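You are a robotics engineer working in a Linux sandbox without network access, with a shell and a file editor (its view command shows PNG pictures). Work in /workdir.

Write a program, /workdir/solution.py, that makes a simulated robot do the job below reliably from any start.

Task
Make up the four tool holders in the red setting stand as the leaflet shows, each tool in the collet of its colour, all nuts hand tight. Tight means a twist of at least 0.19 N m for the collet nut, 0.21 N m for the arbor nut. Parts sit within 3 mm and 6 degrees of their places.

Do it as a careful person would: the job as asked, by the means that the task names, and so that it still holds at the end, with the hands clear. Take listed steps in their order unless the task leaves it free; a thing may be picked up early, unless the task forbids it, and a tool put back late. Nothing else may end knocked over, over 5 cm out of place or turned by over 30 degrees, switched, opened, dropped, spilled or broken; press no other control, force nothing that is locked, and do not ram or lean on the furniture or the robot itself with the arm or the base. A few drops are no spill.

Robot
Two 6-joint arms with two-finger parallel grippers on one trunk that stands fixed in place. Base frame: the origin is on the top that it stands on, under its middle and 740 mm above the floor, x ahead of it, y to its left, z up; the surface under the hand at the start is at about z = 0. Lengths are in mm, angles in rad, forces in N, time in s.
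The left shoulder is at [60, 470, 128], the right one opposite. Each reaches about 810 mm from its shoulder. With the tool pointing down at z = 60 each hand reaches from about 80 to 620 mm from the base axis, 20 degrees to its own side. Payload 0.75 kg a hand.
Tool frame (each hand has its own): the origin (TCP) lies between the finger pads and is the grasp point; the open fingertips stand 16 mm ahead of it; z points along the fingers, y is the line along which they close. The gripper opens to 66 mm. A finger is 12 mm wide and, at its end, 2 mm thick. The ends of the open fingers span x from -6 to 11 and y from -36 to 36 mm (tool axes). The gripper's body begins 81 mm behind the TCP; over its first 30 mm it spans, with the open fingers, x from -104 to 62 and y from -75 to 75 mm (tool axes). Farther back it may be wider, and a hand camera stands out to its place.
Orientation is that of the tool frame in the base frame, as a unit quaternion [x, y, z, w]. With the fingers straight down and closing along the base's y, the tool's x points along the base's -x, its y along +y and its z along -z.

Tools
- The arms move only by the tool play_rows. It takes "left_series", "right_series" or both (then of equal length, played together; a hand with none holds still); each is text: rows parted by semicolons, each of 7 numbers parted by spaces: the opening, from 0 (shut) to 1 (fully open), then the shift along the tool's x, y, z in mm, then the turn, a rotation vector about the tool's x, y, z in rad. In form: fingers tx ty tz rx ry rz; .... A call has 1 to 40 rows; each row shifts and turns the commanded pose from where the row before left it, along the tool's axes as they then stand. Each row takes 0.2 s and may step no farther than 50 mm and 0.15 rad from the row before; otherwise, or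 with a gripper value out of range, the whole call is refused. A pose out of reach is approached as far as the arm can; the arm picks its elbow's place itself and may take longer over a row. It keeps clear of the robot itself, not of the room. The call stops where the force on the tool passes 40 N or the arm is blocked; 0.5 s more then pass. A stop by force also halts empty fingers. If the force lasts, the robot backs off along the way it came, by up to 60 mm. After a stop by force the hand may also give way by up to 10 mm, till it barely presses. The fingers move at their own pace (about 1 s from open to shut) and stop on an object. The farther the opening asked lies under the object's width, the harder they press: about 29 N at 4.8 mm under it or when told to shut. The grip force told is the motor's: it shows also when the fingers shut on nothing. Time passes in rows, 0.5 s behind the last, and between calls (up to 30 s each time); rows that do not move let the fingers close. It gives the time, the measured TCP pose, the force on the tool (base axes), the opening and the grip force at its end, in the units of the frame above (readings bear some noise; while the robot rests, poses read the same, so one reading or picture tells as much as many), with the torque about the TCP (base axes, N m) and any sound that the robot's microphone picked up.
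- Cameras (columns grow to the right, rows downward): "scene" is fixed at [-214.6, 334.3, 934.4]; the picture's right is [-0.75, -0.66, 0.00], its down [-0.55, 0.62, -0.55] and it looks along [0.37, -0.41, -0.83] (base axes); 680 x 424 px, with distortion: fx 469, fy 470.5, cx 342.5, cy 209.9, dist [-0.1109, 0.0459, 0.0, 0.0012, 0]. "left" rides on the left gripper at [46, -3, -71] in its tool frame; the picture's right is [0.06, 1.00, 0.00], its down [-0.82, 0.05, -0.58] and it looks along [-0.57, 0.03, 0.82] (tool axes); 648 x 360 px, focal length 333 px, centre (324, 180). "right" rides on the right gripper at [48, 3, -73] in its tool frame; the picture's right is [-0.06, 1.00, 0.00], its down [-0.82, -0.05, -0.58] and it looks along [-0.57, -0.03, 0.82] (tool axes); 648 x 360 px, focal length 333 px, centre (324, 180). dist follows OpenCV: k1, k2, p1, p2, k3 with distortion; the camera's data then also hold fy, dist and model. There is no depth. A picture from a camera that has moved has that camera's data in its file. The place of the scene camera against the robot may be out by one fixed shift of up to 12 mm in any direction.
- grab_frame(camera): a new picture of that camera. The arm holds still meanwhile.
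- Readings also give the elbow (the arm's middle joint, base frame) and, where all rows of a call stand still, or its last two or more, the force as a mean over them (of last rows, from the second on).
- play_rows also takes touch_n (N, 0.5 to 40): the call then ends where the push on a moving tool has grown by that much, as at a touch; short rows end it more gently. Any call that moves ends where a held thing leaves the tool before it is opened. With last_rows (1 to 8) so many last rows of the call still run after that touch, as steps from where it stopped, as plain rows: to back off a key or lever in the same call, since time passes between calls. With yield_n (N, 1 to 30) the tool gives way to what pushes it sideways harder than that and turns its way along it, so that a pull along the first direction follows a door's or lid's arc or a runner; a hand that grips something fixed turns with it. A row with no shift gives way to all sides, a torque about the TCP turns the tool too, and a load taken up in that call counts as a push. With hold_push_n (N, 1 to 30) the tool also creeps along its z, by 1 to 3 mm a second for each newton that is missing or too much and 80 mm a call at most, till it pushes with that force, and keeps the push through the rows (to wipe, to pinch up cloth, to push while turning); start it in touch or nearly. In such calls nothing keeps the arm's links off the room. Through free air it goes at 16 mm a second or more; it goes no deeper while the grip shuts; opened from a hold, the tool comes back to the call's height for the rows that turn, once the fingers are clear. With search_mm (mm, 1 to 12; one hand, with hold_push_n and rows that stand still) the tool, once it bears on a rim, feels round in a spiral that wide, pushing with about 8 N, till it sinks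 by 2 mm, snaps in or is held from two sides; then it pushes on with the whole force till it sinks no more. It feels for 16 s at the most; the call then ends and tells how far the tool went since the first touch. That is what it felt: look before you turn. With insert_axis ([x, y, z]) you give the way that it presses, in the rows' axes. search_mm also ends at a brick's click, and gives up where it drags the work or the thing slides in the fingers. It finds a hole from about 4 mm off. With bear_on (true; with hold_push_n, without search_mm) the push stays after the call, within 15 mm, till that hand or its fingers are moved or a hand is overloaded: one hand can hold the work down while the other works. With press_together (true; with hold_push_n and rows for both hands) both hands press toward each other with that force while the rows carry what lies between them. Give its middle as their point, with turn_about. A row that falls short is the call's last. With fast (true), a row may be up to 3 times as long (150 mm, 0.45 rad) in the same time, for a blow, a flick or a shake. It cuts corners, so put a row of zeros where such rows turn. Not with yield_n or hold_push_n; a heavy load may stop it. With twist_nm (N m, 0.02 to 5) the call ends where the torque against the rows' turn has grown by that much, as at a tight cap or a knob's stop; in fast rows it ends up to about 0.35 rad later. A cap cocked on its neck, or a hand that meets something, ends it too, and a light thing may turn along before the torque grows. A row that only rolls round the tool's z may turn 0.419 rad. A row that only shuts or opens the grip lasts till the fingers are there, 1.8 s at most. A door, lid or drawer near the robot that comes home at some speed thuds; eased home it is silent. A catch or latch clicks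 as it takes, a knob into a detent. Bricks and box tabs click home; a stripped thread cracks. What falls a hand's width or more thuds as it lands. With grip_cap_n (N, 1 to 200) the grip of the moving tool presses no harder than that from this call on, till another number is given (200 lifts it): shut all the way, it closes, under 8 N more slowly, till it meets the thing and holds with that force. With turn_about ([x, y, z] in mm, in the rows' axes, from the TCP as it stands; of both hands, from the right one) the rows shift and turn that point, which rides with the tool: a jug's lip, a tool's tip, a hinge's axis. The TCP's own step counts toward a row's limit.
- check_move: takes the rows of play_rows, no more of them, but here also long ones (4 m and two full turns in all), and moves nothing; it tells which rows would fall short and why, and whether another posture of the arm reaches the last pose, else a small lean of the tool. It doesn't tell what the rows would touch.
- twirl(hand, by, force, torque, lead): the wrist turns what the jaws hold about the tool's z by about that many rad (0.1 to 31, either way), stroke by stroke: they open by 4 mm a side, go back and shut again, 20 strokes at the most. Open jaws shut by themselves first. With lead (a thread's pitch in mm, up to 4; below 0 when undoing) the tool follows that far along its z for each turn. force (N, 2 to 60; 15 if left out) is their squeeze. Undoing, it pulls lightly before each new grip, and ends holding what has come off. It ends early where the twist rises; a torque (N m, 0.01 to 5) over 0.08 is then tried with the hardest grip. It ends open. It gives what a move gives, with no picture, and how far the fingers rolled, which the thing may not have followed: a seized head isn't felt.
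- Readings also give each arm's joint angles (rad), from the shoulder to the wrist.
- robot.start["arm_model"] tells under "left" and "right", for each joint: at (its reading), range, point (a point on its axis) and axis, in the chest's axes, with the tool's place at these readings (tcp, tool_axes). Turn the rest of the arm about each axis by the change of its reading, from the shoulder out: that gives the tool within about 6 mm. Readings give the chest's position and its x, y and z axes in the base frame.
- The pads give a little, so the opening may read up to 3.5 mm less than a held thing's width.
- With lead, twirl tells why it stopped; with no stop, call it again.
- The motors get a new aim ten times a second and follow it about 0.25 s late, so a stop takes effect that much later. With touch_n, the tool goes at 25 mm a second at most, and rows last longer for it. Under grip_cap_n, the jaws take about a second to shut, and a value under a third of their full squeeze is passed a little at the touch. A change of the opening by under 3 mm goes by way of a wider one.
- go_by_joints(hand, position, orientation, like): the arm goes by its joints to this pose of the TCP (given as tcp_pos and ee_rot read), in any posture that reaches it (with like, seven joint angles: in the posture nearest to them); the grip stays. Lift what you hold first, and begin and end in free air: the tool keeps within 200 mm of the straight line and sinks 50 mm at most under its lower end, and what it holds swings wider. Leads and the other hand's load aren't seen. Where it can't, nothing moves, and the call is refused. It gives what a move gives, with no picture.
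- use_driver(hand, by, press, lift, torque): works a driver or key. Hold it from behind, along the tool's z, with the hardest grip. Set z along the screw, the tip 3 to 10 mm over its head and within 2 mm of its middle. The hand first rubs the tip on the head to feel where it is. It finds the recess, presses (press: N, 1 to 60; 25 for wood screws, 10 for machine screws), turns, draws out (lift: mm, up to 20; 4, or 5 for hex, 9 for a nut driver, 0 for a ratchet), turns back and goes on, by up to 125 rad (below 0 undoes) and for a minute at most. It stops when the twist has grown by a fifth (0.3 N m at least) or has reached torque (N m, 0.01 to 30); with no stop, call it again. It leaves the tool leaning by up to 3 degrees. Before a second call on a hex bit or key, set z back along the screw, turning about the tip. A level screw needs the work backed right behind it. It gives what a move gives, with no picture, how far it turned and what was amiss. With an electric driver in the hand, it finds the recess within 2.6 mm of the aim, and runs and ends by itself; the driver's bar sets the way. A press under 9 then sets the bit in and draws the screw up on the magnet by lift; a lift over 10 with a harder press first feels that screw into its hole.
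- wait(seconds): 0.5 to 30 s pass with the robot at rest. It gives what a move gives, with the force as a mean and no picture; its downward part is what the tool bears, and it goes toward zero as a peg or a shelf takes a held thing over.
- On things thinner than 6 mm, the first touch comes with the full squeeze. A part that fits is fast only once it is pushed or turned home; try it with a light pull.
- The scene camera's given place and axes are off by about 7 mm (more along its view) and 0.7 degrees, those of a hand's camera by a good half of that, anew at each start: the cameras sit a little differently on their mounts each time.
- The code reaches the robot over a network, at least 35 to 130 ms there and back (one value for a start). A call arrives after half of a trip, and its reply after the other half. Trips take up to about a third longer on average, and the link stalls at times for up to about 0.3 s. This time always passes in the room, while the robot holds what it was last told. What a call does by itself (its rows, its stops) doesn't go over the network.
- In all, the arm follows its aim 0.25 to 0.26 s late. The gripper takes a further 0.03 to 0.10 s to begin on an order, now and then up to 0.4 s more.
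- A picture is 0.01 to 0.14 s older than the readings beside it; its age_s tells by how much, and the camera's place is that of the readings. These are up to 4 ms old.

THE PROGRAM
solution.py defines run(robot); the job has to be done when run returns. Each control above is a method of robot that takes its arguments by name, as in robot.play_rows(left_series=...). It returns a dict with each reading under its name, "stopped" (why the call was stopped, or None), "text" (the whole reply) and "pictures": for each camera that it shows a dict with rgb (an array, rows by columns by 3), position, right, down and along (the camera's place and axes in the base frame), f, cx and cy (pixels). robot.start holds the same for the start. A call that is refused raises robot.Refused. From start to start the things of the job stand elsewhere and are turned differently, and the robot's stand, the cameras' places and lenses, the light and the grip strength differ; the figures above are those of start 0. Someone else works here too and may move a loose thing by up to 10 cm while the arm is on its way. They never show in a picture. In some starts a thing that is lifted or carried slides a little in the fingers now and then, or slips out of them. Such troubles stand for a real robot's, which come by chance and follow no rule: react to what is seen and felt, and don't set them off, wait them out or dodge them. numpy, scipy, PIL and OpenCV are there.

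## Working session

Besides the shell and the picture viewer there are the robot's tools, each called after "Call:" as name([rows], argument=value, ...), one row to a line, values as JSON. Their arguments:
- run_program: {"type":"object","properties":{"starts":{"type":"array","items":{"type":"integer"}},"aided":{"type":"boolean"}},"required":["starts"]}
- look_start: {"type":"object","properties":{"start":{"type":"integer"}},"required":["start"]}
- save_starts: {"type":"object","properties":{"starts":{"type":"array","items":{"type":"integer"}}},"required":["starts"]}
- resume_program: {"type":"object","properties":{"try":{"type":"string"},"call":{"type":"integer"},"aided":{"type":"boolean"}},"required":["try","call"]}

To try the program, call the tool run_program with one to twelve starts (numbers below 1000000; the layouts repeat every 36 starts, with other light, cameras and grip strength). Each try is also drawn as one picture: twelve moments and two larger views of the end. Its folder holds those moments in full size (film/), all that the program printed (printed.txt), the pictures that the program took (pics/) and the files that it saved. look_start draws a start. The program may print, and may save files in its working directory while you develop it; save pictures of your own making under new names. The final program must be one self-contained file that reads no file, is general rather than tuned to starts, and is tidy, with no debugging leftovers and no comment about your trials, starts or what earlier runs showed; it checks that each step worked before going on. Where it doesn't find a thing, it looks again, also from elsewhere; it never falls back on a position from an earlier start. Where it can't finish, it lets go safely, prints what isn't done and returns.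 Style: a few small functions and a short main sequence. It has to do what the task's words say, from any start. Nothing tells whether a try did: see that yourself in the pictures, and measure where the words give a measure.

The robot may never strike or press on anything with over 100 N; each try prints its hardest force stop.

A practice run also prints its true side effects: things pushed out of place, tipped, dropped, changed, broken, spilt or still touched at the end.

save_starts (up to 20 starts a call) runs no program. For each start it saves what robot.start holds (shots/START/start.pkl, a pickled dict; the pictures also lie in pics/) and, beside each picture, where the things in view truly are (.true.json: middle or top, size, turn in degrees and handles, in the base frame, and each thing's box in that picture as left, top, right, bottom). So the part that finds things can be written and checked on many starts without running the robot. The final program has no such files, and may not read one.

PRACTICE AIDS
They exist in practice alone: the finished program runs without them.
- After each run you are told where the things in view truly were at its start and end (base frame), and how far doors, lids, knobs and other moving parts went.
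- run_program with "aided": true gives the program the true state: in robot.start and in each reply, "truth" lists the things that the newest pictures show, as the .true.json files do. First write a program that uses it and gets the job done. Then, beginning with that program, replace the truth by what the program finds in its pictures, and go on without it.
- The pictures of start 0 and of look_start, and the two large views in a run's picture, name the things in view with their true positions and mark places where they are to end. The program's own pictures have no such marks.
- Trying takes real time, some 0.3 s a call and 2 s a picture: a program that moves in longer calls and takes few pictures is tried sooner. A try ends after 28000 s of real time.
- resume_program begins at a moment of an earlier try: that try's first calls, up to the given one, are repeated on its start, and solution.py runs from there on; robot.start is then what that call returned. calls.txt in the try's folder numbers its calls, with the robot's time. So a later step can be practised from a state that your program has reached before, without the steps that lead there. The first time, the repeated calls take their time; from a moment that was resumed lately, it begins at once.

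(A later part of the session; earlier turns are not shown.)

```bash
cd /workdir && cat src/j_work.py
```

```text
# ---------------------------------------------------------------- looking closely

def measured(cell, views, thing):
    """A thing as near views show it, and the match. On a pot it may stand higher or lower than was thought."""
    stacked = any(thing in cell.column(pot.centre) for pot in cell.pots)
    doubt = doubt_of(0.03, [1.5, 1.5, 4]) if stacked else resting_doubt(thing)
    starts = [thing.at(shift(lift * UP) @ thing.pose) for lift in ((0, -4, 4, 8) if stacked else (0,))]
    seen, match = max((fitted(views, start, cell.around([thing]), doubt, NEAR_WINDOWS) for start in starts), key=lambda entry: entry[1])
    in_hole = seen.name in CUTTERS and seen.axis[Z] > 0.95
    lowest = stacked * SEATED[seen.name] if in_hole else cell.support(seen.centre)
    seen.pose = shift(max(0, lowest - 0.5 - seen.underside()) * UP) @ seen.pose
    dbg("look", thing.name, "pic", [view.n for view in views], "match %.2f" % match, seen.centre - thing.centre, "at", place(seen.pose), seen.axis)
    return seen, match


def end_for_end(thing):
    """A thing turned about its mark, so that it points the other way."""
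    return thing.at(thing.pose @ shift(2 * KINDS[thing.name].mark_height * UP) @ spin(X, np.pi))


def cutter_merit(view, cutter):
    """How clearly a view shows a lying cutter's shank, band and flutes in this order, wherever along its axis."""
    side, solid, turns = unit(np.cross(cutter.axis, view.eye - cutter.mark)), cutter.solid, span(-0.9, 0.9, 0.2)[:, None]
    heights, facing = span(-15, solid.top + 15, 0.5), np.sin(turns) * side + np.cos(turns) * np.cross(side, cutter.axis)
    strip = sample(view.rgb, view.project(place(cutter.pose) + heights[:, None, None] * cutter.axis + solid.radius * facing)).astype(float)
    steps = np.interp(span(-12, 12, 0.5)[:, None] + [0, *BAND, solid.top], heights[2:-2], length(strip[4:] - strip[:-4]).mean(1))
    fluted = likeness(view.hsv(strip), solid.material[-3]).mean(1) * (np.abs(heights - 47) < 40) * np.sign(heights - 47)
    return np.log(steps + 5).sum(1).max() + 20 * fluted.mean()


def inspect(cell, arms, thing):
    """Looks at a thing from close by and notes how it stands. One that is gone is sought anew."""
    views = []
    while len(views) < 3:
        views.append(look_at(cell, arms, thing, 0.6 if thing.axis[Z] > 0.95 else 0.9, views))
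        seen, match = measured(cell, views[-1:], thing)
        if match > FOUND:
            if thing.name in CUTTERS and abs(seen.axis[Z]) < 0.7:
                dbg("merit %.2f reversed %.2f" % (cutter_merit(views[-1], seen), cutter_merit(views[-1], end_for_end(seen))))
                seen = max(seen, end_for_end(seen), key=lambda option: cutter_merit(views[-1], option))
            thing.pose = seen.pose
            trn(thing)
            return views[-1]
    trn(thing)
    cell.forget(thing, thing.centre)
    seek_missing(cell, earlier=views)
    raise Trouble("the %s was not where it had been" % thing.name)


def tell_holders_apart(cell):
    """Looks at the holders from close by: which are real, which way round they lie and which is the arbor."""
    readings = []
    for thing in cell.loose(HOLDERS):
        try:
            view = look_at(cell, cell.arms, thing, 0.9)
        except Trouble:
            continue
        cell.things.remove(thing)
        fits = {name: max((measured(cell, [view], Thing(name, KINDS[name].solid, pose)) for pose in (thing.pose, end_for_end(thing).pose)),
                          key=lambda entry: entry[1]) for name in HOLDERS}
        best, match = max(fits.values(), key=lambda entry: entry[1])
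        if match > FOUND and not overlap(best, cell.things):
            cell.things.append(best)
            readings.append((fits["arbor"][1] - fits["chuck"][1], best, fits))
    for rank, (lead, best, fits) in enumerate(sorted(readings, key=lambda entry: -entry[0])):
        cell.things.remove(best)
        name = "arbor" if rank == 0 and (lead > 0 or len(readings) == 4) else "chuck"
        cell.things.append(fits[name][0])
        dbg("holder", name, "lead %.2f" % lead, fits[name][0].centre)


def fit_load(view, arm, starts, doubt):
    """The motion of the held part, in the tool's frame, that fits a view best, and the share of its edges found."""
    fits = []
    for twist in starts:
        start = view.tool @ from_twist(twist)
        pose, _, share = fit_edges([view], [arm.held.at(start @ arm.in_hand)], [], start, doubt, NEAR_WINDOWS)
        fits.append((inverse(view.tool) @ pose, share - 0.03 * length(twist * [2, 1, 2, 0.1, 0.1, 0.1])))
    return max(fits, key=lambda entry: entry[1])


def slide_of(view, cutter):
    """How far a held cutter has slid along its axis. This is sought if its band should show and does not."""
    def merit(slide):
        start = cutter.at(cutter.pose @ shift(slide * UP))
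        pose, _, share = fit_edges([view], [start], [], start.pose, doubt_of(0.002, [1, 1, 2]), NEAR_WINDOWS)
        return share * (1 + colour_fit([view], cutter.at(pose), [])) + 0.15 * (slide == 0)

    seen_end_on = length(np.cross(cutter.axis, unit(view.eye - cutter.mark))) < 0.36
    return 0 if seen_end_on or colour_fit([view], cutter, []) > 0.6 else max(range(-20, 13, 4), key=merit)


def look_at_load(arm):
    """Measures how the part sits in the hand, where it may have swung or slid. Returns the view."""
    if not arm.holds():
        raise Trouble("the %s has slipped out" % arm.held.name)
    view, name, none = arm.look(), arm.held.name, [0]
    if name in CUTTERS:
        dbg("slide", slide_of(view, arm.load))
        arm.in_hand = arm.in_hand @ shift(slide_of(view, arm.load) * UP)
    swings = span(-0.3, 0.3, 0.1) if name in HOLDERS else (0, -0.15, 0.15) if name in COLLETS else none
    doubt = doubt_of([0.01, 0.08 if len(swings) > 1 else 0.005, 0.01], [2, 0.5, 2])
    motion, share = fit_load(view, arm, grid(none, swings, none, none, none, none), doubt)
    if share < 0.42 and name not in CUTTERS:
        swings, slides = span(-1.2, 1.2, 0.12) if name in HOLDERS else span(-0.45, 0.45, 0.15), (-6, 0, 6)
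        wider = fit_load(view, arm, grid(none, swings, none, slides, none, slides), doubt_of([0.05, 0.08, 0.05], [3, 0.5, 3]))
        dbg("wider %.2f -> %.2f" % (share, wider[1]))
        motion, share = wider if wider[1] > share + (0.05 if name in HOLDERS else 0.2) else (motion, share)
    dbg("load", name, "pic", view.n, "share %.2f gap %.1f" % (share, arm.gap), to_twist(motion) * [57, 57, 57, 1, 1, 1])
    if share > 0.25:
        arm.in_hand = motion @ arm.in_hand
    elif name in HOLDERS:
        raise Trouble("the %s does not show in the hand" % name)
    dbg("believed", arm.load.centre, "tilt %.1f" % np.degrees(np.arccos(arm.load.axis[Z])))
    trn(arm.load)
    return view


def sighted(view, where, load):
    """The pose of a place as this view has it; that takes out what is left of the arm's errors."""
    pose, _, share = fit_edges([view], where.column, [load], where.pose, doubt_of(0.002, [2, 2, 1]), (10, 6, 3, 2))
    dbg("target share %.2f" % share, place(pose) - place(where.pose))
    return pose if share > 0.2 else where.pose


# ---------------------------------------------------------------- taking and giving

def close_to(arm):
    return lambda joints: 2 * length(joints - arm.joints)


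def centred(held):
    """The pose of a part in the hand once the flat pads have closed on its sides or on its ends."""
    endwise = abs(held.axis[Y]) > 0.7
    axis = unit(held.axis * ([0, 1, 0] if endwise else [1, 0, 1]))
    return pointing(held.centre * [1, 0, 1], axis) @ shift(-held.solid.middle * UP)


def approach(cell, thing, plan, earlier=()):
    """Brings the open fingers around a part, with a last look from above it. Returns the tool's pose there."""
    arm, planned = plan.arm, thing.at(thing.pose)
    view = cell.look_from(arm, arm.solve(plan.hover), plan.opening)
    if thing.name not in CUTTERS and view.shows(view.project(thing.mark)) and measured(cell, [view], thing)[1] < ABSENT:
        earlier, view = (), inspect(cell, [arm], thing)
        if length(thing.centre - planned.centre) > 6:
            raise Trouble("the %s has moved" % thing.name)
        arm.opening = plan.opening
        cell.move(arm, arm.solve(plan.hover))
    thing.pose = measured(cell, [*earlier, view], thing)[0].pose
    tool = thing.pose @ inverse(planned.pose) @ plan.tool
    arm.set_opening(plan.opening)
    settle(arm, shift(min(30, thing.top() - thing.underside() + 5) * UP) @ tool, 2.0)
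    if settle(arm, tool, 1.5, step=8) > 4:
        raise Trouble("the fingers do not get around the %s" % thing.name)
    return tool


def close_on(arm, thing, grip):
    arm.grip = grip
    arm.set_opening(0)
    dbg("gripped", thing.name, arm.side, "h %.0f tilt %.0f gap %.1f" % (grip.height, np.degrees(grip.tilt), arm.gap))
    if not arm.holds():
        raise Trouble("the fingers missed the %s" % thing.name)


def pick(cell, thing, plan, view):
    arm = plan.arm
    tool = approach(cell, thing, plan, [view] if view.arm is arm else [])
    try:
        close_on(arm, thing, plan.grip)
    except Trouble:
        cell.forget(thing, thing.centre)
        raise
    cell.vain_tries.clear()
    arm.take(thing, centred(thing.at(inverse(arm.tool) @ thing.pose)))
    for hole in cell.column(thing.foot):
        if hole in cell.sockets and thing.name in CUTTERS:
            hole.solid, hole.pose[:2, 3] = socket(thing.solid.radius), arm.load.foot[:2]
    thing.pose = None
    glide(arm, tool @ inverse(plan.tool) @ plan.hover, 10)
    look_at_load(arm)


def shove(cell, thing):
    """Pushes a part that cannot be taken where it lies. It is then sought anew."""
    plan, push = plan_shove(cell, thing)
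    dbg("SHOVE", thing.name, plan.arm.side, "cost %.1f" % plan.cost, place(push), "tool", place(plan.tool), plan.tool[:3, Z])
    plan.arm.set_opening(plan.opening)
    cell.move(plan.arm, plan.arm.solve(plan.hover))
    cell.forget(thing, place(push) + thing.centre)
    if settle(plan.arm, plan.tool, 2.0, step=8) < 8:
        glide(plan.arm, push @ plan.tool, 5, free=False)
        glide(plan.arm, shift(-10 * unit(place(push))) @ push @ plan.tool, 5)
    lift_to(plan.arm, plan.hover[Z, 3], 10)
    trn(thing)
    look_closely(cell, thing.at(shift(0.6 * place(push)) @ thing.pose))


def giving_stance(arm, where, prefer):
    plan = stance(arm, arm.grip, where, arm.in_hand, prefer)
    if plan is None:
        raise Trouble("the %s cannot be given as it is held" % arm.held.name)
    return plan


def carry(cell, arm, where):
    """Takes the held part over a place and sights on that. Returns the stance for giving it there."""
    wound_back = arm.held.name in NUTS and where.column
    plan = giving_stance(arm, where, lambda joints: 3 * np.abs(joints[:, 5] + 2.3) if wound_back else 0.1 * np.abs(joints[:, 5]))
    for _ in range(4):
        cell.move(arm, arm.solve(plan.hover), 0.6 if arm.held.name in HOLDERS else 0.9)
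        before = arm.in_hand
        view = look_at_load(arm)
        plan = giving_stance(arm, where, close_to(arm))
        if before[:3, Z] @ arm.in_hand[:3, Z] > 0.998:
            break
    if where.column:
        plan.move_by(sighted(view, where, arm.load) @ inverse(where.pose))
    return plan


def slide_in(arm, plan, where):
    """Lowers the held part step by step. Where it is held up, it feels for its hole. Tells whether it got down."""
    def miss():
        return place(arm.load.pose) - place(plan.tool @ arm.in_hand)

    down = max(8, where.mouth - 16) if arm.held.name in COLLETS + CUTTERS else 4.5
    for _ in range(10):
        level = miss()[Z] - 10 if miss()[Z] > 13 else 0
        glide(arm, plan.raised(level), 5, free=False)
        dbg("slid to %.0f" % level, miss())
        if miss()[Z] > max(level + 4.5, down) and where.column:
            arm.play([arm.row()] * 3, hold_push_n=6, search_mm=4, insert_axis=(-arm.in_hand[:3, Z]).tolist())
            dbg("felt in", miss())
            level = level if miss()[Z] > down else 0
        if miss()[Z] > max(level + 4.5, down) or miss()[Z] < -8 or length(miss()[:2]) > (7 if level else 13):
            return False
        if level == 0 or miss()[Z] > level + 4.5:
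            return True
    return False


def lower_holder(arm, plan, where, foot):
    """Lowers a holder's taper into a pot. A holder that meets the rim swings in the fingers, so that is checked on the way."""
    before = arm.in_hand
    if settle(arm, plan.raised(where.mouth - 15), 2.0, foot, 6) > 6:
        return False
    look_at_load(arm)
    plan.move_by(plan.tool @ before @ inverse(plan.tool @ arm.in_hand))
    return before[:3, Z] @ arm.in_hand[:3, Z] > np.cos(0.1) and settle(arm, plan.tool, 1.5, step=8) < 5


def feel_for_slide(arm, plan, where, foot):
    """Lowers a cutter to just over its hole. If it touches much sooner, it has slid in the fingers, and that is noted."""
    settle(arm, plan.raised(where.mouth + 20), 1.5, foot)
    glide(arm, plan.raised(where.mouth + 4), 4, free=False)
    height = place(arm.load.pose)[Z] - place(where.pose)[Z] - where.mouth
    dbg("over the hole %.1f" % height)
    if height > 10:
        arm.in_hand = arm.in_hand @ shift(-height * UP)
        plan.move_by(shift(height * UP))


def peck(arm, plan, where):
    """Tries a cutter on its hole at spots around the aim. It is lifted in between, since rubbing would swing it in the fingers."""
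    ahead, foot = unit(np.cross(plan.tool[:3, Y], UP)), place(arm.in_hand)
    for out, aside in ((0, 0), (1.7, 0), (-1.7, 0), (0, 1.5), (0, -1.5), (3.2, 0), (-3.2, 0)):
        aim = shift(out * ahead + aside * plan.tool[:3, Y])
        settle(arm, aim @ plan.raised(where.mouth + 5), 0.9, foot)
        glide(arm, aim @ plan.raised(where.mouth - 12), 3, free=False)
        dbg("peck", out, aside, place(arm.load.pose) - place(plan.tool @ arm.in_hand))
        if place(arm.load.pose)[Z] < place(where.pose)[Z] + where.mouth - 6.5:
            plan.move_by(aim)
            return True
    return False


def lower(arm, plan, where):
    """Takes the held part from above its place down into it. Tells whether it got there."""
    name, foot = arm.held.name, arm.held.at(arm.in_hand).foot
    if name in CUTTERS and where.column:
        feel_for_slide(arm, plan, where, foot)
        return peck(arm, plan, where) and slide_in(arm, plan, where)
    if settle(arm, plan.raised(where.mouth + 4), 2.0 if name in HOLDERS else 0.9, foot) > 4:
        return False
    if name in HOLDERS and where.column:
        return lower_holder(arm, plan, where, foot)
    if name == "collet nut" and where.column:
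        settle(arm, plan.raised(10), 0.9, foot, 10)
    return slide_in(arm, plan, where)


def let_go(arm, plan, where):
    thing = arm.held
    arm.release(plan.opening + 2 * max(0, length((place(arm.tool) - place(plan.tool))[:2]) - 3))
    arm.take(None, None)
    dbg("let go", place(arm.tool) - place(plan.tool))
    drop = LET_GO[thing.name] - SEATED[thing.name] - KEY_HEIGHT * (thing.name in HOLDERS)
    thing.pose = shift(-drop * bool(where.column) * UP) @ where.pose


def lift_to(arm, height, step=15.0, free=True):
    """Moves the tool straight up toward a height, as far as the arm reaches."""
    poses = shift(np.linspace(0, height - arm.tool[Z, 3], 20)[:, None] * UP) @ arm.tool
    glide(arm, poses[max(np.flatnonzero(~np.isnan(arm.solve(poses)[:, 0])), default=0)], step, free)


def deliver(cell, arm, where):
    """Puts the held part in a place. A nut is screwed on there."""
    for _ in range(3):
        plan = carry(cell, arm, where)
        if lower(arm, plan, where):
            break
        dbg("not in", place(inverse(where.pose) @ arm.load.pose))
        trn(arm.load)
        lift_to(arm, plan.hover[Z, 3], 8, False)
    else:
        raise Trouble("the %s does not go in" % arm.held.name)
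    dbg("put at", place(inverse(where.pose) @ arm.load.pose))
    trn(arm.load)
    if arm.held.name in NUTS and where.column:
        nut = arm.held
        nut.pose = plan.tool @ arm.in_hand
        arm.take(None, None)
        screw_on(arm, nut)
        lift_to(arm, plan.hover[Z, 3])
    else:
        let_go(arm, plan, where)
        glide(arm, plan.raised(25))
        glide(arm, plan.hover)


# ---------------------------------------------------------------- turning

NUT_PITCH, WRIST_END = 1.5, 2.8
# Twist read at the wrist (N m), with about 0.1 of its own friction: the aim, and the least that counts as tight.
TWIST_AIM, TWIST_LEAST = 0.45, 0.33


def centre_on(arm, nut):
    heading = spin(Z, np.arctan2(arm.tool[Y, X], arm.tool[X, X]))
    if settle(arm, shift(place(nut.pose) + GRIPS[nut.name][0].height * UP) @ heading @ spin(X, np.pi)) > 4:
        raise Trouble("the fingers do not get around the %s" % nut.name)


def regrip(arm, nut, way):
    """Winds the open hand back and closes it on a nut, with the wrist's axis on the nut's."""
    if length((place(arm.tool) - place(nut.pose))[:2]) > 4:
        centre_on(arm, nut)
    arm.roll(-way * WRIST_END - arm.reading[5])
    centre_on(arm, nut)
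    close_on(arm, nut, GRIPS[nut.name][0])


def stroke(arm, nut, way, twist):
    """Turns a nut on (way 1) or off (way -1) as far as the wrist goes, and lets go. Tells whether the twist stopped it."""
    if arm.opening > 0:
        regrip(arm, nut, way)
    glide(arm, shift(-(1 + 2.5 * way) * UP) @ arm.tool, free=False)
    before = arm.reading[5]
    stopped = arm.roll(way * WRIST_END - before, 0.2, twist_nm=twist)
    nut.wound = max(nut.wound + (arm.reading[5] - before) / (2 * np.pi), 0)
    dbg("stroke, wound %.2f" % nut.wound, stopped, place(arm.tool) - place(nut.pose), "gap", arm.gap)
    nut.pose[Z, 3] = max(LET_GO[nut.name] - NUT_PITCH * nut.wound, SEATED[nut.name])
    arm.release(arm.grip.width + 14)
    dbg("  released", place(arm.tool) - place(nut.pose))
    trn(nut)
    return stopped


def tighten(arm, nut):
    """Turns a nut on in small steps, which never run back, and lets go. Tells whether it bore enough twist."""
    regrip(arm, nut, 1)
    twists = [0.0]
    while len(twists) < 16 and twists[-1] < TWIST_AIM:
        arm.roll(0.04, 0.025)
        twists.append(-arm.torque @ arm.told[:3, Z])
    dbg("tighten", np.array(twists), "gap", arm.gap)
    arm.release(arm.grip.width + 14)
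    trn(nut)
    return max(twists) > TWIST_LEAST


def screw_on(arm, nut):
    for _ in range(14):
        if stroke(arm, nut, 1, 0.25) and tighten(arm, nut):
            nut.turned = True
            return
    raise Trouble("the %s does not get tight" % nut.name)


def screw_off(arm, nut):
    """Turns a nut back till it lies loose on the end of its thread."""
    for _ in range(int(nut.wound * np.pi / WRIST_END) + 2):
        stroke(arm, nut, -1, 2.0)
    nut.wound = 0.0


def turn_onto_keys(arm, holder):
    """Turns a holder in its pot, bearing down lightly, till the pot's keys drop into its slots."""
    close_on(arm, holder, GRIPS[holder.name][0])
    roll = arm.row(np.array([0, 0, -0.14 * np.sign(arm.joints[5]), 0, 0, 0]))
    arm.play([arm.row()] * 3 + [roll] * 25, twist_nm=0.25, hold_push_n=4)
    arm.release(OPEN)
    dbg("keyed, released", place(arm.tool) - place(holder.pose))
    holder.pose, holder.turned = shift((SEATED[holder.name] - place(holder.pose)[Z]) * UP) @ holder.pose, True


def turn(cell, thing, action):
    """Brings the handier arm's fingers around an upright part, with the wrist wound up, and lets it turn the part."""
    where = Place(cell, thing, thing.pose, 45)
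    plans = [stance(arm, GRIPS[thing.name][0], where, prefer=lambda joints: 20 * (np.abs(joints[:, 5]) < 0.9)) for arm in cell.arms]
    if not any(plans):
        raise Trouble("no arm can turn the %s" % thing.name)
    plan = min(filter(None, plans), key=lambda plan: plan.cost + effort(plan.arm, plan.arm.solve(plan.hover)))
    approach(cell, thing, plan)
    action(plan.arm, thing)
    lift_to(plan.arm, plan.hover[Z, 3])


# ---------------------------------------------------------------- the job

def rise(arm, height):
    try:
        glide(arm, arm.tool_at(raised(arm, arm.joints, height)), 10, free=False)
    except Trouble:
        arm.play([arm.row(np.r_[0, 0, 0, 10 * arm.tool[Z, :3]])] * 3)
        arm.forget_command()


def set_down(cell, arm):
    """Puts the held part wherever it can wait."""
    places = [Place(cell, arm.held, pose, 45) for pose in resting_poses(cell, arm.held)]
    places = [where for where in places if fit_for_pot(arm.held, arm.grip) or not where.column]
    options = [(plan.cost, where) for where in places if (plan := stance(arm, arm.grip, where, arm.in_hand))]
    if not options:
        raise Trouble("there is no place for the %s" % arm.held.name)
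    deliver(cell, arm, min(options, key=lambda option: option[0])[1])


def lay_down(cell, arm):
    """Lowers the held part onto a free spot of the table, however it hangs in the fingers."""
    spots = np.array(table_spots(cell, arm.held, 6)).reshape(-1, 1, 1, 3)
    tools = (shift(spots + 150 * UP) @ spin(Z, circle(12))[:, None] @ spin(Y, np.pi + np.array([0.5, 0, -0.6, -1.1]))).reshape(-1, 4, 4)
    joints = arm.solve(tools, 0.1)
    cost = 5 * np.abs((tools @ arm.in_hand)[:, Z, Z]) * (arm.held.name in HOLDERS + CUTTERS) + effort(arm, joints) / 3
    cost += 0 * arm.solve(shift(-130 * UP) @ tools)[:, 0] + 10 * (arm_clearance(arm, cell.heights(), np.nan_to_num(joints), OPEN) < 25)
    if np.isfinite(cost).any():
        cell.move(arm, joints[np.nanargmin(cost)], 0.6)
    descend(arm)


def recover(cell, arm):
    """Frees a hand after a mishap and lifts it clear."""
    arm.play([arm.row()] * 2)
    for way_down in (set_down, lay_down):
        if arm.held is not None and arm.holds():
            try:
                rise(arm, 50)
                if arm.holds():
                    way_down(cell, arm)
            except Trouble as trouble:
                dbg("TROUBLE in recover", trouble)
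                print("Putting down:", trouble)
    if arm.held is not None:
        cell.forget(arm.held, arm.load.centre)
    arm.release(max(arm.opening, arm.gap + 12))
    arm.take(None, None)
    rise(arm, 50)


def best_move(cell, name, pot):
    """The loose part of a kind that gets to a pot most easily, with the plan for its next move."""
    plans = [(plan_move(cell, thing, pot), thing) for thing in cell.loose([name])]
    return min(plans, key=lambda entry: entry[0][0], default=((np.inf, None, None), None))


def move_on(cell, name, pot):
    """Moves a part into its pot, or to a place from which it can get there."""
    seek_missing(cell, name)
    (_, take, _), thing = best_move(cell, name, pot)
    if thing is None:
        raise Lost("The %s is not to be found." % name)
    view = inspect(cell, cell.arms if take is None else [take.arm], thing)
    cost, take, where = plan_move(cell, thing, pot)
    cell.vain_tries.append(thing.centre)
    if take is None or cell.tries_at(thing) % (4 if take.cost < 20 else 3) == 0 and not cell.column(thing.foot, [thing]):
        return shove(cell, thing)
    dbg("PLAN", name, "cost %.1f take %.1f" % (cost, take.cost), "from", thing.centre, "to", place(where.pose), where.pose[:3, Z])
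    if thing.wound:
        return turn(cell, thing, screw_off)
    thing.turned = False
    pick(cell, thing, take, view)
    deliver(cell, take.arm, where)


def seated(cell, thing, pot):
    """Turns a part home where that is needed, and checks by a look that it sits in its place."""
    if thing.name in HOLDERS + NUTS and not thing.turned:
        turn(cell, thing, turn_onto_keys if thing.name in HOLDERS else screw_on)
    inspect(cell, cell.arms, thing)
    seat = pot.pose @ shift(SEATED[thing.name] * UP)
    dbg("SEAT", thing.name, place(thing.pose) - place(seat), "tilt %.1f" % np.degrees(np.arccos(thing.axis[Z])))
    jammed = thing.name in NUTS and NUT_PITCH * thing.wound < LET_GO[thing.name] - SEATED[thing.name] - 3.5
    if length(place(thing.pose) - place(seat)) < 4 and thing.axis[Z] > np.cos(0.1) and not jammed:
        thing.pose, thing.fitted = seat, True
    return thing.fitted


def free_hands(cell):
    for arm in cell.arms:
        if not cell.parked(arm) or arm.held is not None:
            recover(cell, arm)


def persist(cell, tries, step, *arguments):
    """Repeats a step till it reports success. After a mishap the hands are freed first."""
    for _ in range(tries):
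        try:
            if step(cell, *arguments):
                return True
        except (Trouble, ValueError) as trouble:
            dbg("TROUBLE", trouble, __import__("traceback").format_exc() * isinstance(trouble, ValueError))
            print("Starting over:", trouble)
            free_hands(cell)
    return False


def prepare(cell):
    """Calibrates the arms and finds the fixtures and the parts."""
    cell.things = []
    views = [view for arm in cell.arms for view in calibrate(cell, arm)]
    survey(cell, views)
    checkpoint(cell, "survey")
    tell_holders_apart(cell)
    seek_missing(cell, earlier=views)
    return True


def advance(cell, name, pot):
    """Takes a part of a kind one move nearer to its place on a pot. Tells whether one sits there now."""
    if any(seated(cell, thing, pot) for thing in cell.column(pot.centre) if thing.name == name):
        return True
    move_on(cell, name, pot)
    return False


def hardship(cell, name, number):
    """How awkward it is to take the next part for a pot; below some level all are alike."""
    take = best_move(cell, name, cell.pots[number])[0][1]
    return np.inf if take is None else max(take.cost, 8)


def assemble(cell, to_do):
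    """Fits the parts in the leaflet's order, as far as it can. Of the holders, those that lie free go first."""
    while to_do:
        holders = [job for job in to_do if job[0] in HOLDERS]
        name, number = min(holders, key=lambda job: hardship(cell, *job)) if len(holders) > 1 else to_do[0]
        if not persist(cell, 40, advance, name, cell.pots[number]):
            return
        to_do.remove((name, number))
        dbg("DONE", name, number)


def withdraw(cell):
    for arm in cell.arms:
        cell.park(arm)
    return True


# Each part with the number of its pot, T4 being the first.
LEAFLET = [("arbor", 3), ("chuck", 2), ("chuck", 1), ("chuck", 0),
           ("yellow collet", 0), ("blue collet", 1), ("green collet", 2),
           ("drill", 0), ("reamer", 1), ("end mill", 2),
           ("collet nut", 0), ("collet nut", 1), ("collet nut", 2),
           ("spacer", 3), ("brush", 3), ("washer", 3), ("arbor nut", 3)]


def run(robot):
    cell, to_do = Cell(robot), list(LEAFLET)
    try:
        if persist(cell, 3, prepare):
            assemble(cell, to_do)
    except Lost as lost:
        print(lost)
    persist(cell, 3, withdraw)
    if to_do:
        print("Not done:", ", ".join(f"{name} at T{number + 4}" for name, number in to_do))
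    else:
        print("All four holders are made up.")
```

```bash
cd /workdir && cat src/g_find.py src/h_parts.py
```

```text
# ---------------------------------------------------------------- finding the fixtures

BOARD_TOP = 24.0
BOARD_SIZE = np.array([260.0, 244.0])
TOOL_HOLES = np.array([[108.0, y, BOARD_TOP - SOCKET_DEPTH] for y in (-72, 0, 72)])
LEAFLET_LEAN, LEAFLET_WIDTH, LEAFLET_HEIGHT = np.radians(30), 420.0, 268.0


def slab(pose, low, high, top):
    return carried(pose, grid(span(low[X], high[X], 3), span(low[Y], high[Y], 3), [top]))


def printed_points(views):
    """Places of the small features that several views share beyond the stand."""
    sift, features, points = cv2.SIFT_create(600), [], [np.zeros((0, 3))]
    for view in views:
        beyond = view.on_level(np.dstack(np.indices((HEIGHT, WIDTH))[::-1]), 0)[..., X] > 420
        keys, looks = sift.detectAndCompute(cv2.cvtColor(view.rgb, cv2.COLOR_RGB2GRAY), (beyond & view.free).astype(np.uint8))
        if len(keys) < 20:
            continue
        rays, looks = view.rays(np.array([key.pt for key in keys])), unit(looks)
        for eye, other_rays, other_looks in features:
            alike = looks @ other_looks.T
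            match = alike.argmax(1)
            mutual = (alike.argmax(0)[match] == np.arange(len(match))) & (alike.max(1) > 0.85)
            own, other = rays[mutual], other_rays[match[mutual]]
            normal = np.cross(own, other)
            reach = (np.cross(eye - view.eye, other) * normal).sum(1) / (length(normal) ** 2 + 1e-12)
            meet = (np.abs(unit(normal) @ (eye - view.eye)) < 2) & (length(normal) > 0.15) & (reach > 50)
            points.append((view.eye + reach[:, None] * own)[meet])
        features.append((view.eye, rays, looks))
    return np.vstack(points)


def find_leaflet(views):
    """Points on top of the leaflet and its prop, or None."""
    points = printed_points(views)
    points = points[(np.abs(points - [580, 0, 145]) < [220, 650, 130]).all(1)]
    on_sheet, best = points[:0], None
    for yaw in np.radians(span(-30, 30, 0.5)):
        turned = carried(spin(Z, -yaw), points)
        foot = turned[:, X] - np.tan(LEAFLET_LEAN) * turned[:, Z]
        line = np.convolve(np.bincount(np.clip(foot, 0, 999).astype(int), minlength=9), np.ones(5), "same").argmax()
        if np.sum(np.abs(foot - line) < 3) > len(on_sheet):
            on_sheet, best = turned[np.abs(foot - line) < 3], spin(Z, yaw) @ shift([line, 0, 0])
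    if len(on_sheet) < 40:
        return None
    across = np.sort(on_sheet[:, Y])
    first = np.argmax(np.searchsorted(across, across + LEAFLET_WIDTH - 20) - np.arange(len(across)))
    across = across[(across >= across[first]) & (across < across[first] + LEAFLET_WIDTH - 20)]
    cover = grid(span(-4, 230, 3), span(across[-2] - LEAFLET_WIDTH + 5, across[1] + LEAFLET_WIDTH - 5, 3), [0])
    cover[:, Z] = np.clip((cover[:, X] + 4) / np.tan(LEAFLET_LEAN), 6, LEAFLET_HEIGHT)
    return carried(best, cover)


def consensus(views, images, height):
    """The mean of the views' images on a level, steep and near views counting most, and the weight behind it."""
    rows, columns = np.ogrid[:PLAN_SHAPE[0], :PLAN_SHAPE[1]]
    total, weights = 0, 1e-6
    for view, image in zip(views, images):
        below, drop = (view.eye[:2] - PLAN_CORNER) / PLAN_CELL, (view.eye[Z] - height) / PLAN_CELL
        weight = (drop ** 2 / ((rows - below[X]) ** 2 + (columns - below[Y]) ** 2 + drop ** 2)).astype(np.float32) ** 3
        total = total + view.plan(image * view.free, height) * weight
        weights = weights + view.plan(view.free, height) * weight
    return (total / weights).astype(np.float32), weights


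def find_board(views):
    """The pose of the wooden board, or None."""
    wood, weight = consensus(views, (view.mask("wood") for view in views), BOARD_TOP)
    gain = ((wood - 0.35) * (weight > 0.02)).astype(np.float32)
    best, best_score = None, 0.2 * BOARD_SIZE.prod() / PLAN_CELL ** 2
    for yaw in np.radians(span(-44, 44, 1)):
        outline = carried(spin(Z, yaw), np.array([[-1, -1, 0], [1, -1, 0], [1, 1, 0], [-1, 1, 0]]) * np.r_[BOARD_SIZE / 2, 0])
        shape = cv2.fillConvexPoly(np.zeros((181, 181), np.float32), np.round(outline[:, [Y, X]] / PLAN_CELL + 90).astype(np.int32), 1)
        score = cv2.filter2D(gain, -1, shape, borderType=cv2.BORDER_CONSTANT) * BOARD_SIZE.prod() / PLAN_CELL ** 2 / shape.sum()
        if score.max() > best_score:
            best, best_score = shift(plan_points(score == score.max(), 0)[0]) @ spin(Z, yaw), score.max()
    return best


def find_rack(views):
    """The pose of the rack of white pots, or None."""
    bright, weight = consensus(views, (np.minimum(view.hsv(view.rgb)[..., 2], 1.15) * view.mask("white") for view in views), RACK_POT.top)
    radius = np.hypot(*np.ogrid[-20:21, -20:21]) * PLAN_CELL
    bands = [((radius > low) & (radius < high)).astype(np.float32) for low, high in ((10, 15), (19, 25), (29, 35))]
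    inner, rim, outer = (cv2.filter2D(bright, -1, band / band.sum()) for band in bands)
    rims = (rim - np.maximum(inner, outer)) * (weight > 0.05)
    places = plan_points((rims > 0.1) & (rims == cv2.dilate(rims, np.ones((3, 3)))), 0)
    corners = grid([0, RACK_PITCH], [0, RACK_PITCH], [0])
    poses = (shift(places)[:, None] @ spin(Z, circle(240))).reshape(-1, 4, 4)
    scores = np.sort(rims[plan_cells(carried(poses, corners))], 1)[:, 1:].mean(1)
    return poses[scores.argmax()] @ shift([RACK_PITCH / 2, RACK_PITCH / 2, 0]) if np.any(scores > 0.12) else None


# ---------------------------------------------------------------- finding the parts

# Slopes at which short parts, cutters and holders are sought: as laid out, as fallen, and in any way.
LAID_OUT = [90], [90], [0]
FALLEN = [90, 0, -90], [90, 0, 14, -14], [0, 14, -14]
ANY_WAY = span(-90, 90, 30), span(-30, 90, 10), span(-90, 90, 15)
# Pixels within which edges are sought, step by step.
FAR_WINDOWS, NEAR_WINDOWS, FINE_WINDOWS = (5, 3.5, 2.5, 2), (10, 7, 5, 3, 2), (4, 3, 2, 2)
# Matches below which a part counts as absent, above which it counts as found, and above which there is no doubt.
ABSENT, FOUND, CERTAIN = 0.07, 0.2, 0.35


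def rough_match(view, image, kind, points, axes):
    """How well a view's image of grain and mark fits parts with their marks at the points and with these axes."""
    toward = unit(view.eye - points)
    aspect = np.round(np.arccos(np.clip((toward * axes).sum(1), -1, 1)) / np.pi * (len(kind.signs) - 1)).astype(int)
    side = unit(np.cross(axes, toward))
    frames = (np.stack([np.cross(side, axes), side, axes], 1) @ view.pose[:3, :3]).astype(np.float32)
    origins = ((points - view.eye) @ view.pose[:3, :3])[:, None].astype(np.float32)
    seen = np.concatenate([kind.edge_points[aspect], kind.face_points[aspect]], 1) @ frames + origins
    flat = seen[..., :2] / np.maximum(seen[..., 2:], 5)
    values = sample(image, flat * view.arm.lens.focal + view.arm.lens.centre.astype(np.float32))
    tangents = kind.tangents[aspect] @ frames
    count = tangents.shape[1]
    u, v = np.moveaxis(tangents[..., :2] - flat[:, :count] * tangents[..., 2:], -1, 0)
    edges = (((v * v - u * u) * values[:, :count, 0] - 2 * u * v * values[:, :count, 1]) / (u * u + v * v + 0.01)).mean(1)
    return edges + 0.4 * (values[:, count:, 2] * kind.signs[aspect]).sum(1)


def attitudes(kind, slopes):
    """Ways in which a part may rest: the axes for each slope (degrees), with the height of the mark over the support."""
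    slopes = slopes[2 if kind.name in HOLDERS else 1 if kind.name in CUTTERS else 0]
    for slope in np.radians([slope for slope in slopes if slope >= 0 or kind.name not in EITHER_WAY_UP]):
        headings = circle(int(44.5 * np.cos(slope)) + 1)
        axes = np.c_[np.cos(slope) * np.cos(headings), np.cos(slope) * np.sin(headings), np.sin(slope) + 0 * headings]
        sunk = SOCKET_DEPTH * (kind.name in CUTTERS and slope > 1.5)
        yield axes, np.max((kind.solid.start - [0, kind.mark_height]) @ [np.cos(slope), -np.sin(slope)]) - sunk


def view_worth(view, heights, points):
    """How good a view is for each point: near, from above and unhidden."""
    offset = view.eye - points
    worth = np.minimum(offset[:, Z] / length(offset), 0.85) ** 2 / np.maximum(length(offset), 150) * (offset[:, Z] > 0.4 * length(offset))
    worth *= view.shows(view.project(points[:, None] + 14 * grid([-1, 1], [-1, 1], [0]))).all(1)
    worth[worth > 0] *= ~heights.hides(view.eye, points[worth > 0] + 12 * UP)
    return worth


def likely_points(cell, views, marks, height, spreading, supports, near):
    """Points at a height over each of the supports near which the views show a mark; if a point is given, only those around it."""
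    points, heights = [], cell.heights()
    for support in supports:
        mark, weight = consensus(views, marks, height + support)
        likely = cv2.dilate(mark * (weight > 0.01), np.ones((2 * int(spreading / PLAN_CELL) + 1,) * 2)) > 0.3
        likely[1::2], likely[:, 1::2] = False, False
        level = plan_points(likely, height + support)
        supported = (cell.on_board(level) == (support == BOARD_TOP)) & (heights.top(level) > support - 5)
        points.append(level[supported if near is None else length((level - near)[:, :2]) < 50])
    return np.vstack(points)


def scored(views, images, kind, heights, points, axes):
    """For each point of a kind's mark a row: how well the best of the axes fits, the point and that axis."""
    points = points[(heights.top(points) < points[:, Z]) & (np.abs(points[:, :2] - TABLE_MIDDLE) < TABLE_REACH).all(1)]
    worth = np.array([view_worth(view, heights, points) for view in views])
    worth *= worth >= np.sort(worth, axis=0)[-min(4, len(views))]
    scores = np.zeros((len(points), len(axes)))
    for view, image, own in zip(views, images, worth / (worth.sum(0) + 1e-3)):
        shown = np.flatnonzero(own)
        for part in np.array_split(shown, len(shown) * len(axes) // 4000 + 1) if len(shown) else []:
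            score = rough_match(view, image, kind, np.repeat(points[part], len(axes), 0), np.tile(axes, (len(part), 1)))
            scores[part] += own[part, None] * score.reshape(len(part), -1)
    return np.c_[scores.max(1), points, axes[scores.argmax(1)]]


def guesses(cell, views, kind, heights, slopes, near):
    """Yields poses that may be those of a kind's parts, the likeliest first."""
    images, options = [np.dstack([view.grain, view.softened(view.mask(kind.mark))]) for view in views], []
    supports = (0, BOARD_TOP, POT.bottom, POT.top)[:2 if slopes is LAID_OUT else 3 if near is None else 4]
    for axes, height in attitudes(kind, slopes):
        spreading = 0.7 * kind.solid.radius * (abs(axes[0, Z]) > 0.6)
        points = likely_points(cell, views, [image[..., 2] for image in images], height, spreading, supports, near)
        options.append(scored(views, images, kind, heights, points, axes))
    for berth in cell.berths(kind.name):
        points = berth + grid(span(-6, 6, 2), span(-6, 6, 2), [kind.mark_height])
        options.append(scored(views, images, kind, heights, points, UP[None]))
    options = np.vstack(options)
    while np.any(options[:, 0] > 0.1):
        _, point, axis = np.split(options[options[:, 0].argmax()], [1, 4])
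        yield pointing(point, axis) @ shift(-kind.mark_height * UP)
        options = options[(length(options[:, 1:4] - point) > 15) | (options[:, 4:] @ axis < 0.9)]


def colour_fit(views, thing, others):
    """How well the views show the thing's materials where they should be (0 to 1)."""
    fits, materials = [np.zeros(0)], [np.zeros(0)]
    for view in views:
        pixels = view.project(thing.skin()[::len(thing.solid.skin) // 700 + 1])
        pixels = pixels[view.shows(pixels)]
        _, which, _, material = first_hits([thing] + others, view.eye, view.rays(pixels))
        telling = (which == 0) & (material > NAMES.index("steel"))
        if telling.any():
            fits.append(likeness(view.hsv(sample(view.rgb, pixels[telling][None]))[0], material[telling]))
            materials.append(material[telling])
    fits, materials = np.concatenate(fits), np.concatenate(materials)
    share = 85 if thing.name in CUTTERS else 45
    shown = [fits[materials == material] for material in np.unique(materials)]
    return min([np.percentile(own, share) for own in shown if len(own) >= 8], default=0.5)


def alignment(view, pixels, across):
    """How well the view's grain runs along edges that are expected at some pixels (up to 1)."""
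    (u, v), grain = unit(across).T, sample(view.grain, pixels)
    return (u * u - v * v) * grain[..., 0] + 2 * u * v * grain[..., 1]


def nudged(views, thing, others):
    """A lying thing, shifted and turned a little so that its outline, not the gleams on it, will be fitted."""
    steps = grid(span(-9, 9, 1.5), span(-9, 9, 1.5), [0], span(-0.125, 0.125, 0.025))
    motions = shift(thing.centre + steps[:, :3]) @ spin(Z, steps[:, 3]) @ shift(-thing.centre)
    votes = [np.zeros((len(motions), 1))]
    for view in views:
        points, across, _ = (found[::2] for found in visible_edges(view, [thing], others))
        votes += [alignment(view, view.project(carried(motions, points)), across)] if len(points) else []
    return thing.at(motions[np.argmax(np.hstack(votes).mean(1) - 0.003 * length(steps * [1, 1, 1, 50]))] @ thing.pose)


def moved_onto(views, thing, others, doubt, windows):
    middle = shift(thing.solid.middle * UP)
    return thing.at(fit_edges(views, [thing], others, thing.pose @ middle, doubt, windows)[0] @ inverse(middle))


def evidence(view, thing, others):
    """How well a view shows a thing's edges (0 to 1). Unless it is slim, each direction counts, so one long edge will not do."""
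    points, across, materials = visible_edges(view, [thing], others)
    if len(points) < 10:
        return 0.01
    pixels, along = view.project(points), view.project(thing.centre + thing.axis) - view.project(thing.centre)
    off, sure = find_edges(view, pixels, across, materials, 2)
    votes = (sure * (np.abs(off) < 1.2) + alignment(view, pixels[None], across)[0]) / 2
    if thing.name in CUTTERS:
        return max(0.01, votes.mean() * min(0.7, 2 * length(np.cross(thing.axis, unit(view.eye - thing.centre)))))
    direction = np.round((np.arctan2(*across.T) - np.arctan2(*along)) / (np.pi / 4)).astype(int) % 4
    counts = np.bincount(direction, minlength=4)
    return gmean(np.maximum(np.bincount(direction, votes, 4) / (counts + 2), 0) + 0.01, weights=np.clip(counts, [15, 0, 15, 0], 15))


def fitted(views, thing, others, doubt, windows):
    """The thing moved onto its edges, and how well it then matches the views (0 to 1). These may disagree a little."""
    if abs(thing.axis[Z]) < 0.95:
        thing, windows = nudged(views, thing, others), FINE_WINDOWS
    thing = moved_onto(views, thing, others, doubt, windows)
    each = [evidence(view, moved_onto([view], thing, others, doubt_of(0.03, 1.5), (4, 2)) if len(views) > 1 else thing, others) for view in views]
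    return thing, gmean(each or [0.01]) * min(1.0, colour_fit(views, thing, others) / 0.7)


def resting_doubt(thing):
    """How far off a first guess at a resting thing may be."""
    if abs(thing.axis[Z]) > 0.995:
        return doubt_of(0.05 if thing.name in CUTTERS else 0.01, [4, 4, 1])
    return doubt_of([0.1, 0.1, 0.01], [3, 4, 4])


def best_views(views, heights, thing, count=3):
    worth = np.array([view_worth(view, heights, thing.centre[None])[0] for view in views])
    return [views[k] for k in np.argsort(-worth)[:count] if worth[k] > 0]


def polished(views, thing, others):
    """The best fit of a thing, from starts that slope a little differently."""
    about = unit(np.cross(UP, thing.axis))
    starts = [thing.at(from_twist(np.r_[slope * about, thing.mark]) @ shift(-thing.mark) @ thing.pose) for slope in span(-0.24, 0.24, 0.12)]
    return max((fitted(views, start, others, resting_doubt(start), FAR_WINDOWS) for start in starts), key=lambda entry: entry[1])


def candidates(cell, views, kind, slopes, near=None):
    """What may be parts of a kind in the views, apart from the known things: pairs of thing and match."""
    heights, taken, found = cell.heights(), cell.around(), []
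    for pose in guesses(cell, views, kind, heights, slopes, near):
        thing = Thing(kind.name, kind.solid, pose)
        if not overlap(thing, taken):
            own = best_views(views, heights, thing)
            thing, match = fitted(own, thing, taken, resting_doubt(thing), FAR_WINDOWS)
            found.append((thing, match * (0.75 if near is not None and len(own) < len(views) else 1)))
            taken += [thing] if match > CERTAIN and near is None else []
        if len(found) > (9 if kind.name in HOLDERS or near is not None else kind.count + 2):
            break
    found.sort(key=lambda entry: -entry[1])
    if near is not None:
        found += [polished(views, thing, taken) for thing, match in found[:3] if ABSENT < match < CERTAIN]
    return sorted(found, key=lambda entry: -entry[1])


def recognise(cell, views, names, slopes, near=None):
    """Adds the missing parts of these kinds that the views show to the known things."""
    found = [entry for name in names if cell.missing(name) for entry in candidates(cell, views, KINDS[name], slopes, near)]
    for thing, match in sorted(found, key=lambda entry: -entry[1]):
        if match > FOUND + 0.03 * min(cell.tries_at(thing), 3) and cell.missing(thing.name) and not overlap(thing, cell.around()):
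            cell.things.append(thing)
            dbg("found", thing.name, "%.2f" % match, thing.centre, thing.axis)


def survey(cell, views):
    """Looks over the table and notes the fixtures and the parts on it."""
    heights = cell.heights()
    worth = (heights.top(TABLE_POINTS) < TABLE_POINTS[:, Z]).astype(float)
    for view in views:
        view.update()
        worth[well_seen(view.arm, (view.reading + view.arm.offsets)[None], TABLE_POINTS)[0] & ~heights.hides(view.eye, TABLE_POINTS)] *= 0.15
    for arm in cell.arms[::-1]:
        views += sweep(cell, arm, TABLE_POINTS, worth, 14)
    note_fixtures(cell, views)
    recognise(cell, views, KINDS, LAID_OUT)
    for hole in cell.sockets:
        if cell.column(hole.centre) == [hole]:
            with suppress(Trouble):
                recognise(cell, [look_at(cell, cell.arms, Thing("drill", KINDS["drill"].solid, hole.pose), 0.7)], CUTTERS, LAID_OUT)


def note_fixtures(cell, views):
    leaflet, cell.board, rack = find_leaflet(views), find_board(views), find_rack(views)
    if leaflet is None or cell.board is None:
        raise Trouble("the leaflet or the board is not to be seen")
    cell.slabs = [leaflet, slab(cell.board, -BOARD_SIZE / 2, BOARD_SIZE / 2, BOARD_TOP), slab(cell.stand, (-54, -180), (39, 180), POT.bottom)]
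    cell.sockets = [Thing("socket", socket(6), cell.board @ shift(point)) for point in TOOL_HOLES]
    if rack is not None:
        cell.slabs.append(slab(rack, (-81, -81), (81, 81), RACK_POT.bottom))
        cell.rack_pots = [Thing("rack", RACK_POT, rack @ shift(point * RACK_PITCH)) for point in grid([-0.5, 0.5], [-0.5, 0.5], [0])]
    cell.surveyed = True


def forget_gone(cell, views):
    """Forgets the loose parts that near views should show but do not. Cutters show too faintly for that."""
    for thing in cell.loose(set(KINDS) - set(CUTTERS)):
        near = [view for view in views if length(view.eye - thing.centre) < 330]
        near = best_views(near, cell.heights([thing]), thing) if near else []
        if near and fitted(near, thing, cell.around([thing]), resting_doubt(thing), NEAR_WINDOWS)[1] < ABSENT:
            dbg("gone", thing.name, thing.centre)
            cell.forget(thing, thing.centre)


def look_closely(cell, thing):
    """Seeks a missing part from two sides where it is expected."""
    with suppress(Trouble):
        close = [look_at(cell, cell.arms, thing, 0.8)]
        close.append(look_at(cell, cell.arms, thing, 1.0, close))
        forget_gone(cell, close)
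        recognise(cell, close, HOLDERS if thing.name in HOLDERS else [thing.name], ANY_WAY, thing.mark)


def follow_up(cell, views, name, least, tried):
    """Takes a closer look at what resembles a missing part in the views, unless it was tried before."""
    forget_gone(cell, views[-3:])
    for thing, match in candidates(cell, views, KINDS[name], FALLEN)[:4]:
        if cell.missing(name) and match >= least and all(length((thing.mark - point)[:2]) > 30 for point in tried):
            dbg("follow up", name, "%.2f" % match, thing.mark)
            tried.append(thing.mark)
            look_closely(cell, thing)


def search(cell, name, earlier):
    """Seeks the missing parts of a kind: by earlier views, around the place where one was last, then all over the table."""
    tried, last = [], cell.last_seen.get(name, place(cell.stand if name in HOLDERS + COLLETS else cell.board))
    if earlier:
        follow_up(cell, earlier, name, ABSENT, tried)
    for radius in (130, 280, 1500):
        points, views = TABLE_POINTS[length((TABLE_POINTS - last)[:, :2]) < radius], []
        worth = (cell.heights().top(points) < points[:, Z] + 30).astype(float)
        for arm in sorted(cell.arms, key=lambda arm: length(place(arm.base) - last)):
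            for view in sweep(cell, arm, points, worth, 0.08 * len(points) ** 0.7, 400) if cell.missing(name) else ():
                views.append(view)
                follow_up(cell, [view], name, 2 * ABSENT, tried)
                if not cell.missing(name):
                    return
        if views and cell.missing(name):
            follow_up(cell, views, name, ABSENT / 2, tried)


def seek_missing(cell, needed=None, earlier=()):
    """Searches once for each kind of part that is missing, and up to five times for the one that is needed now."""
    for name in list(KINDS) * 2:
        while cell.missing(name) and cell.searches[name] < (5 if name == needed and not cell.loose([name]) else 1):
            cell.searches[name] += 1
            dbg("SEARCH", name)
            search(cell, name, earlier)
```

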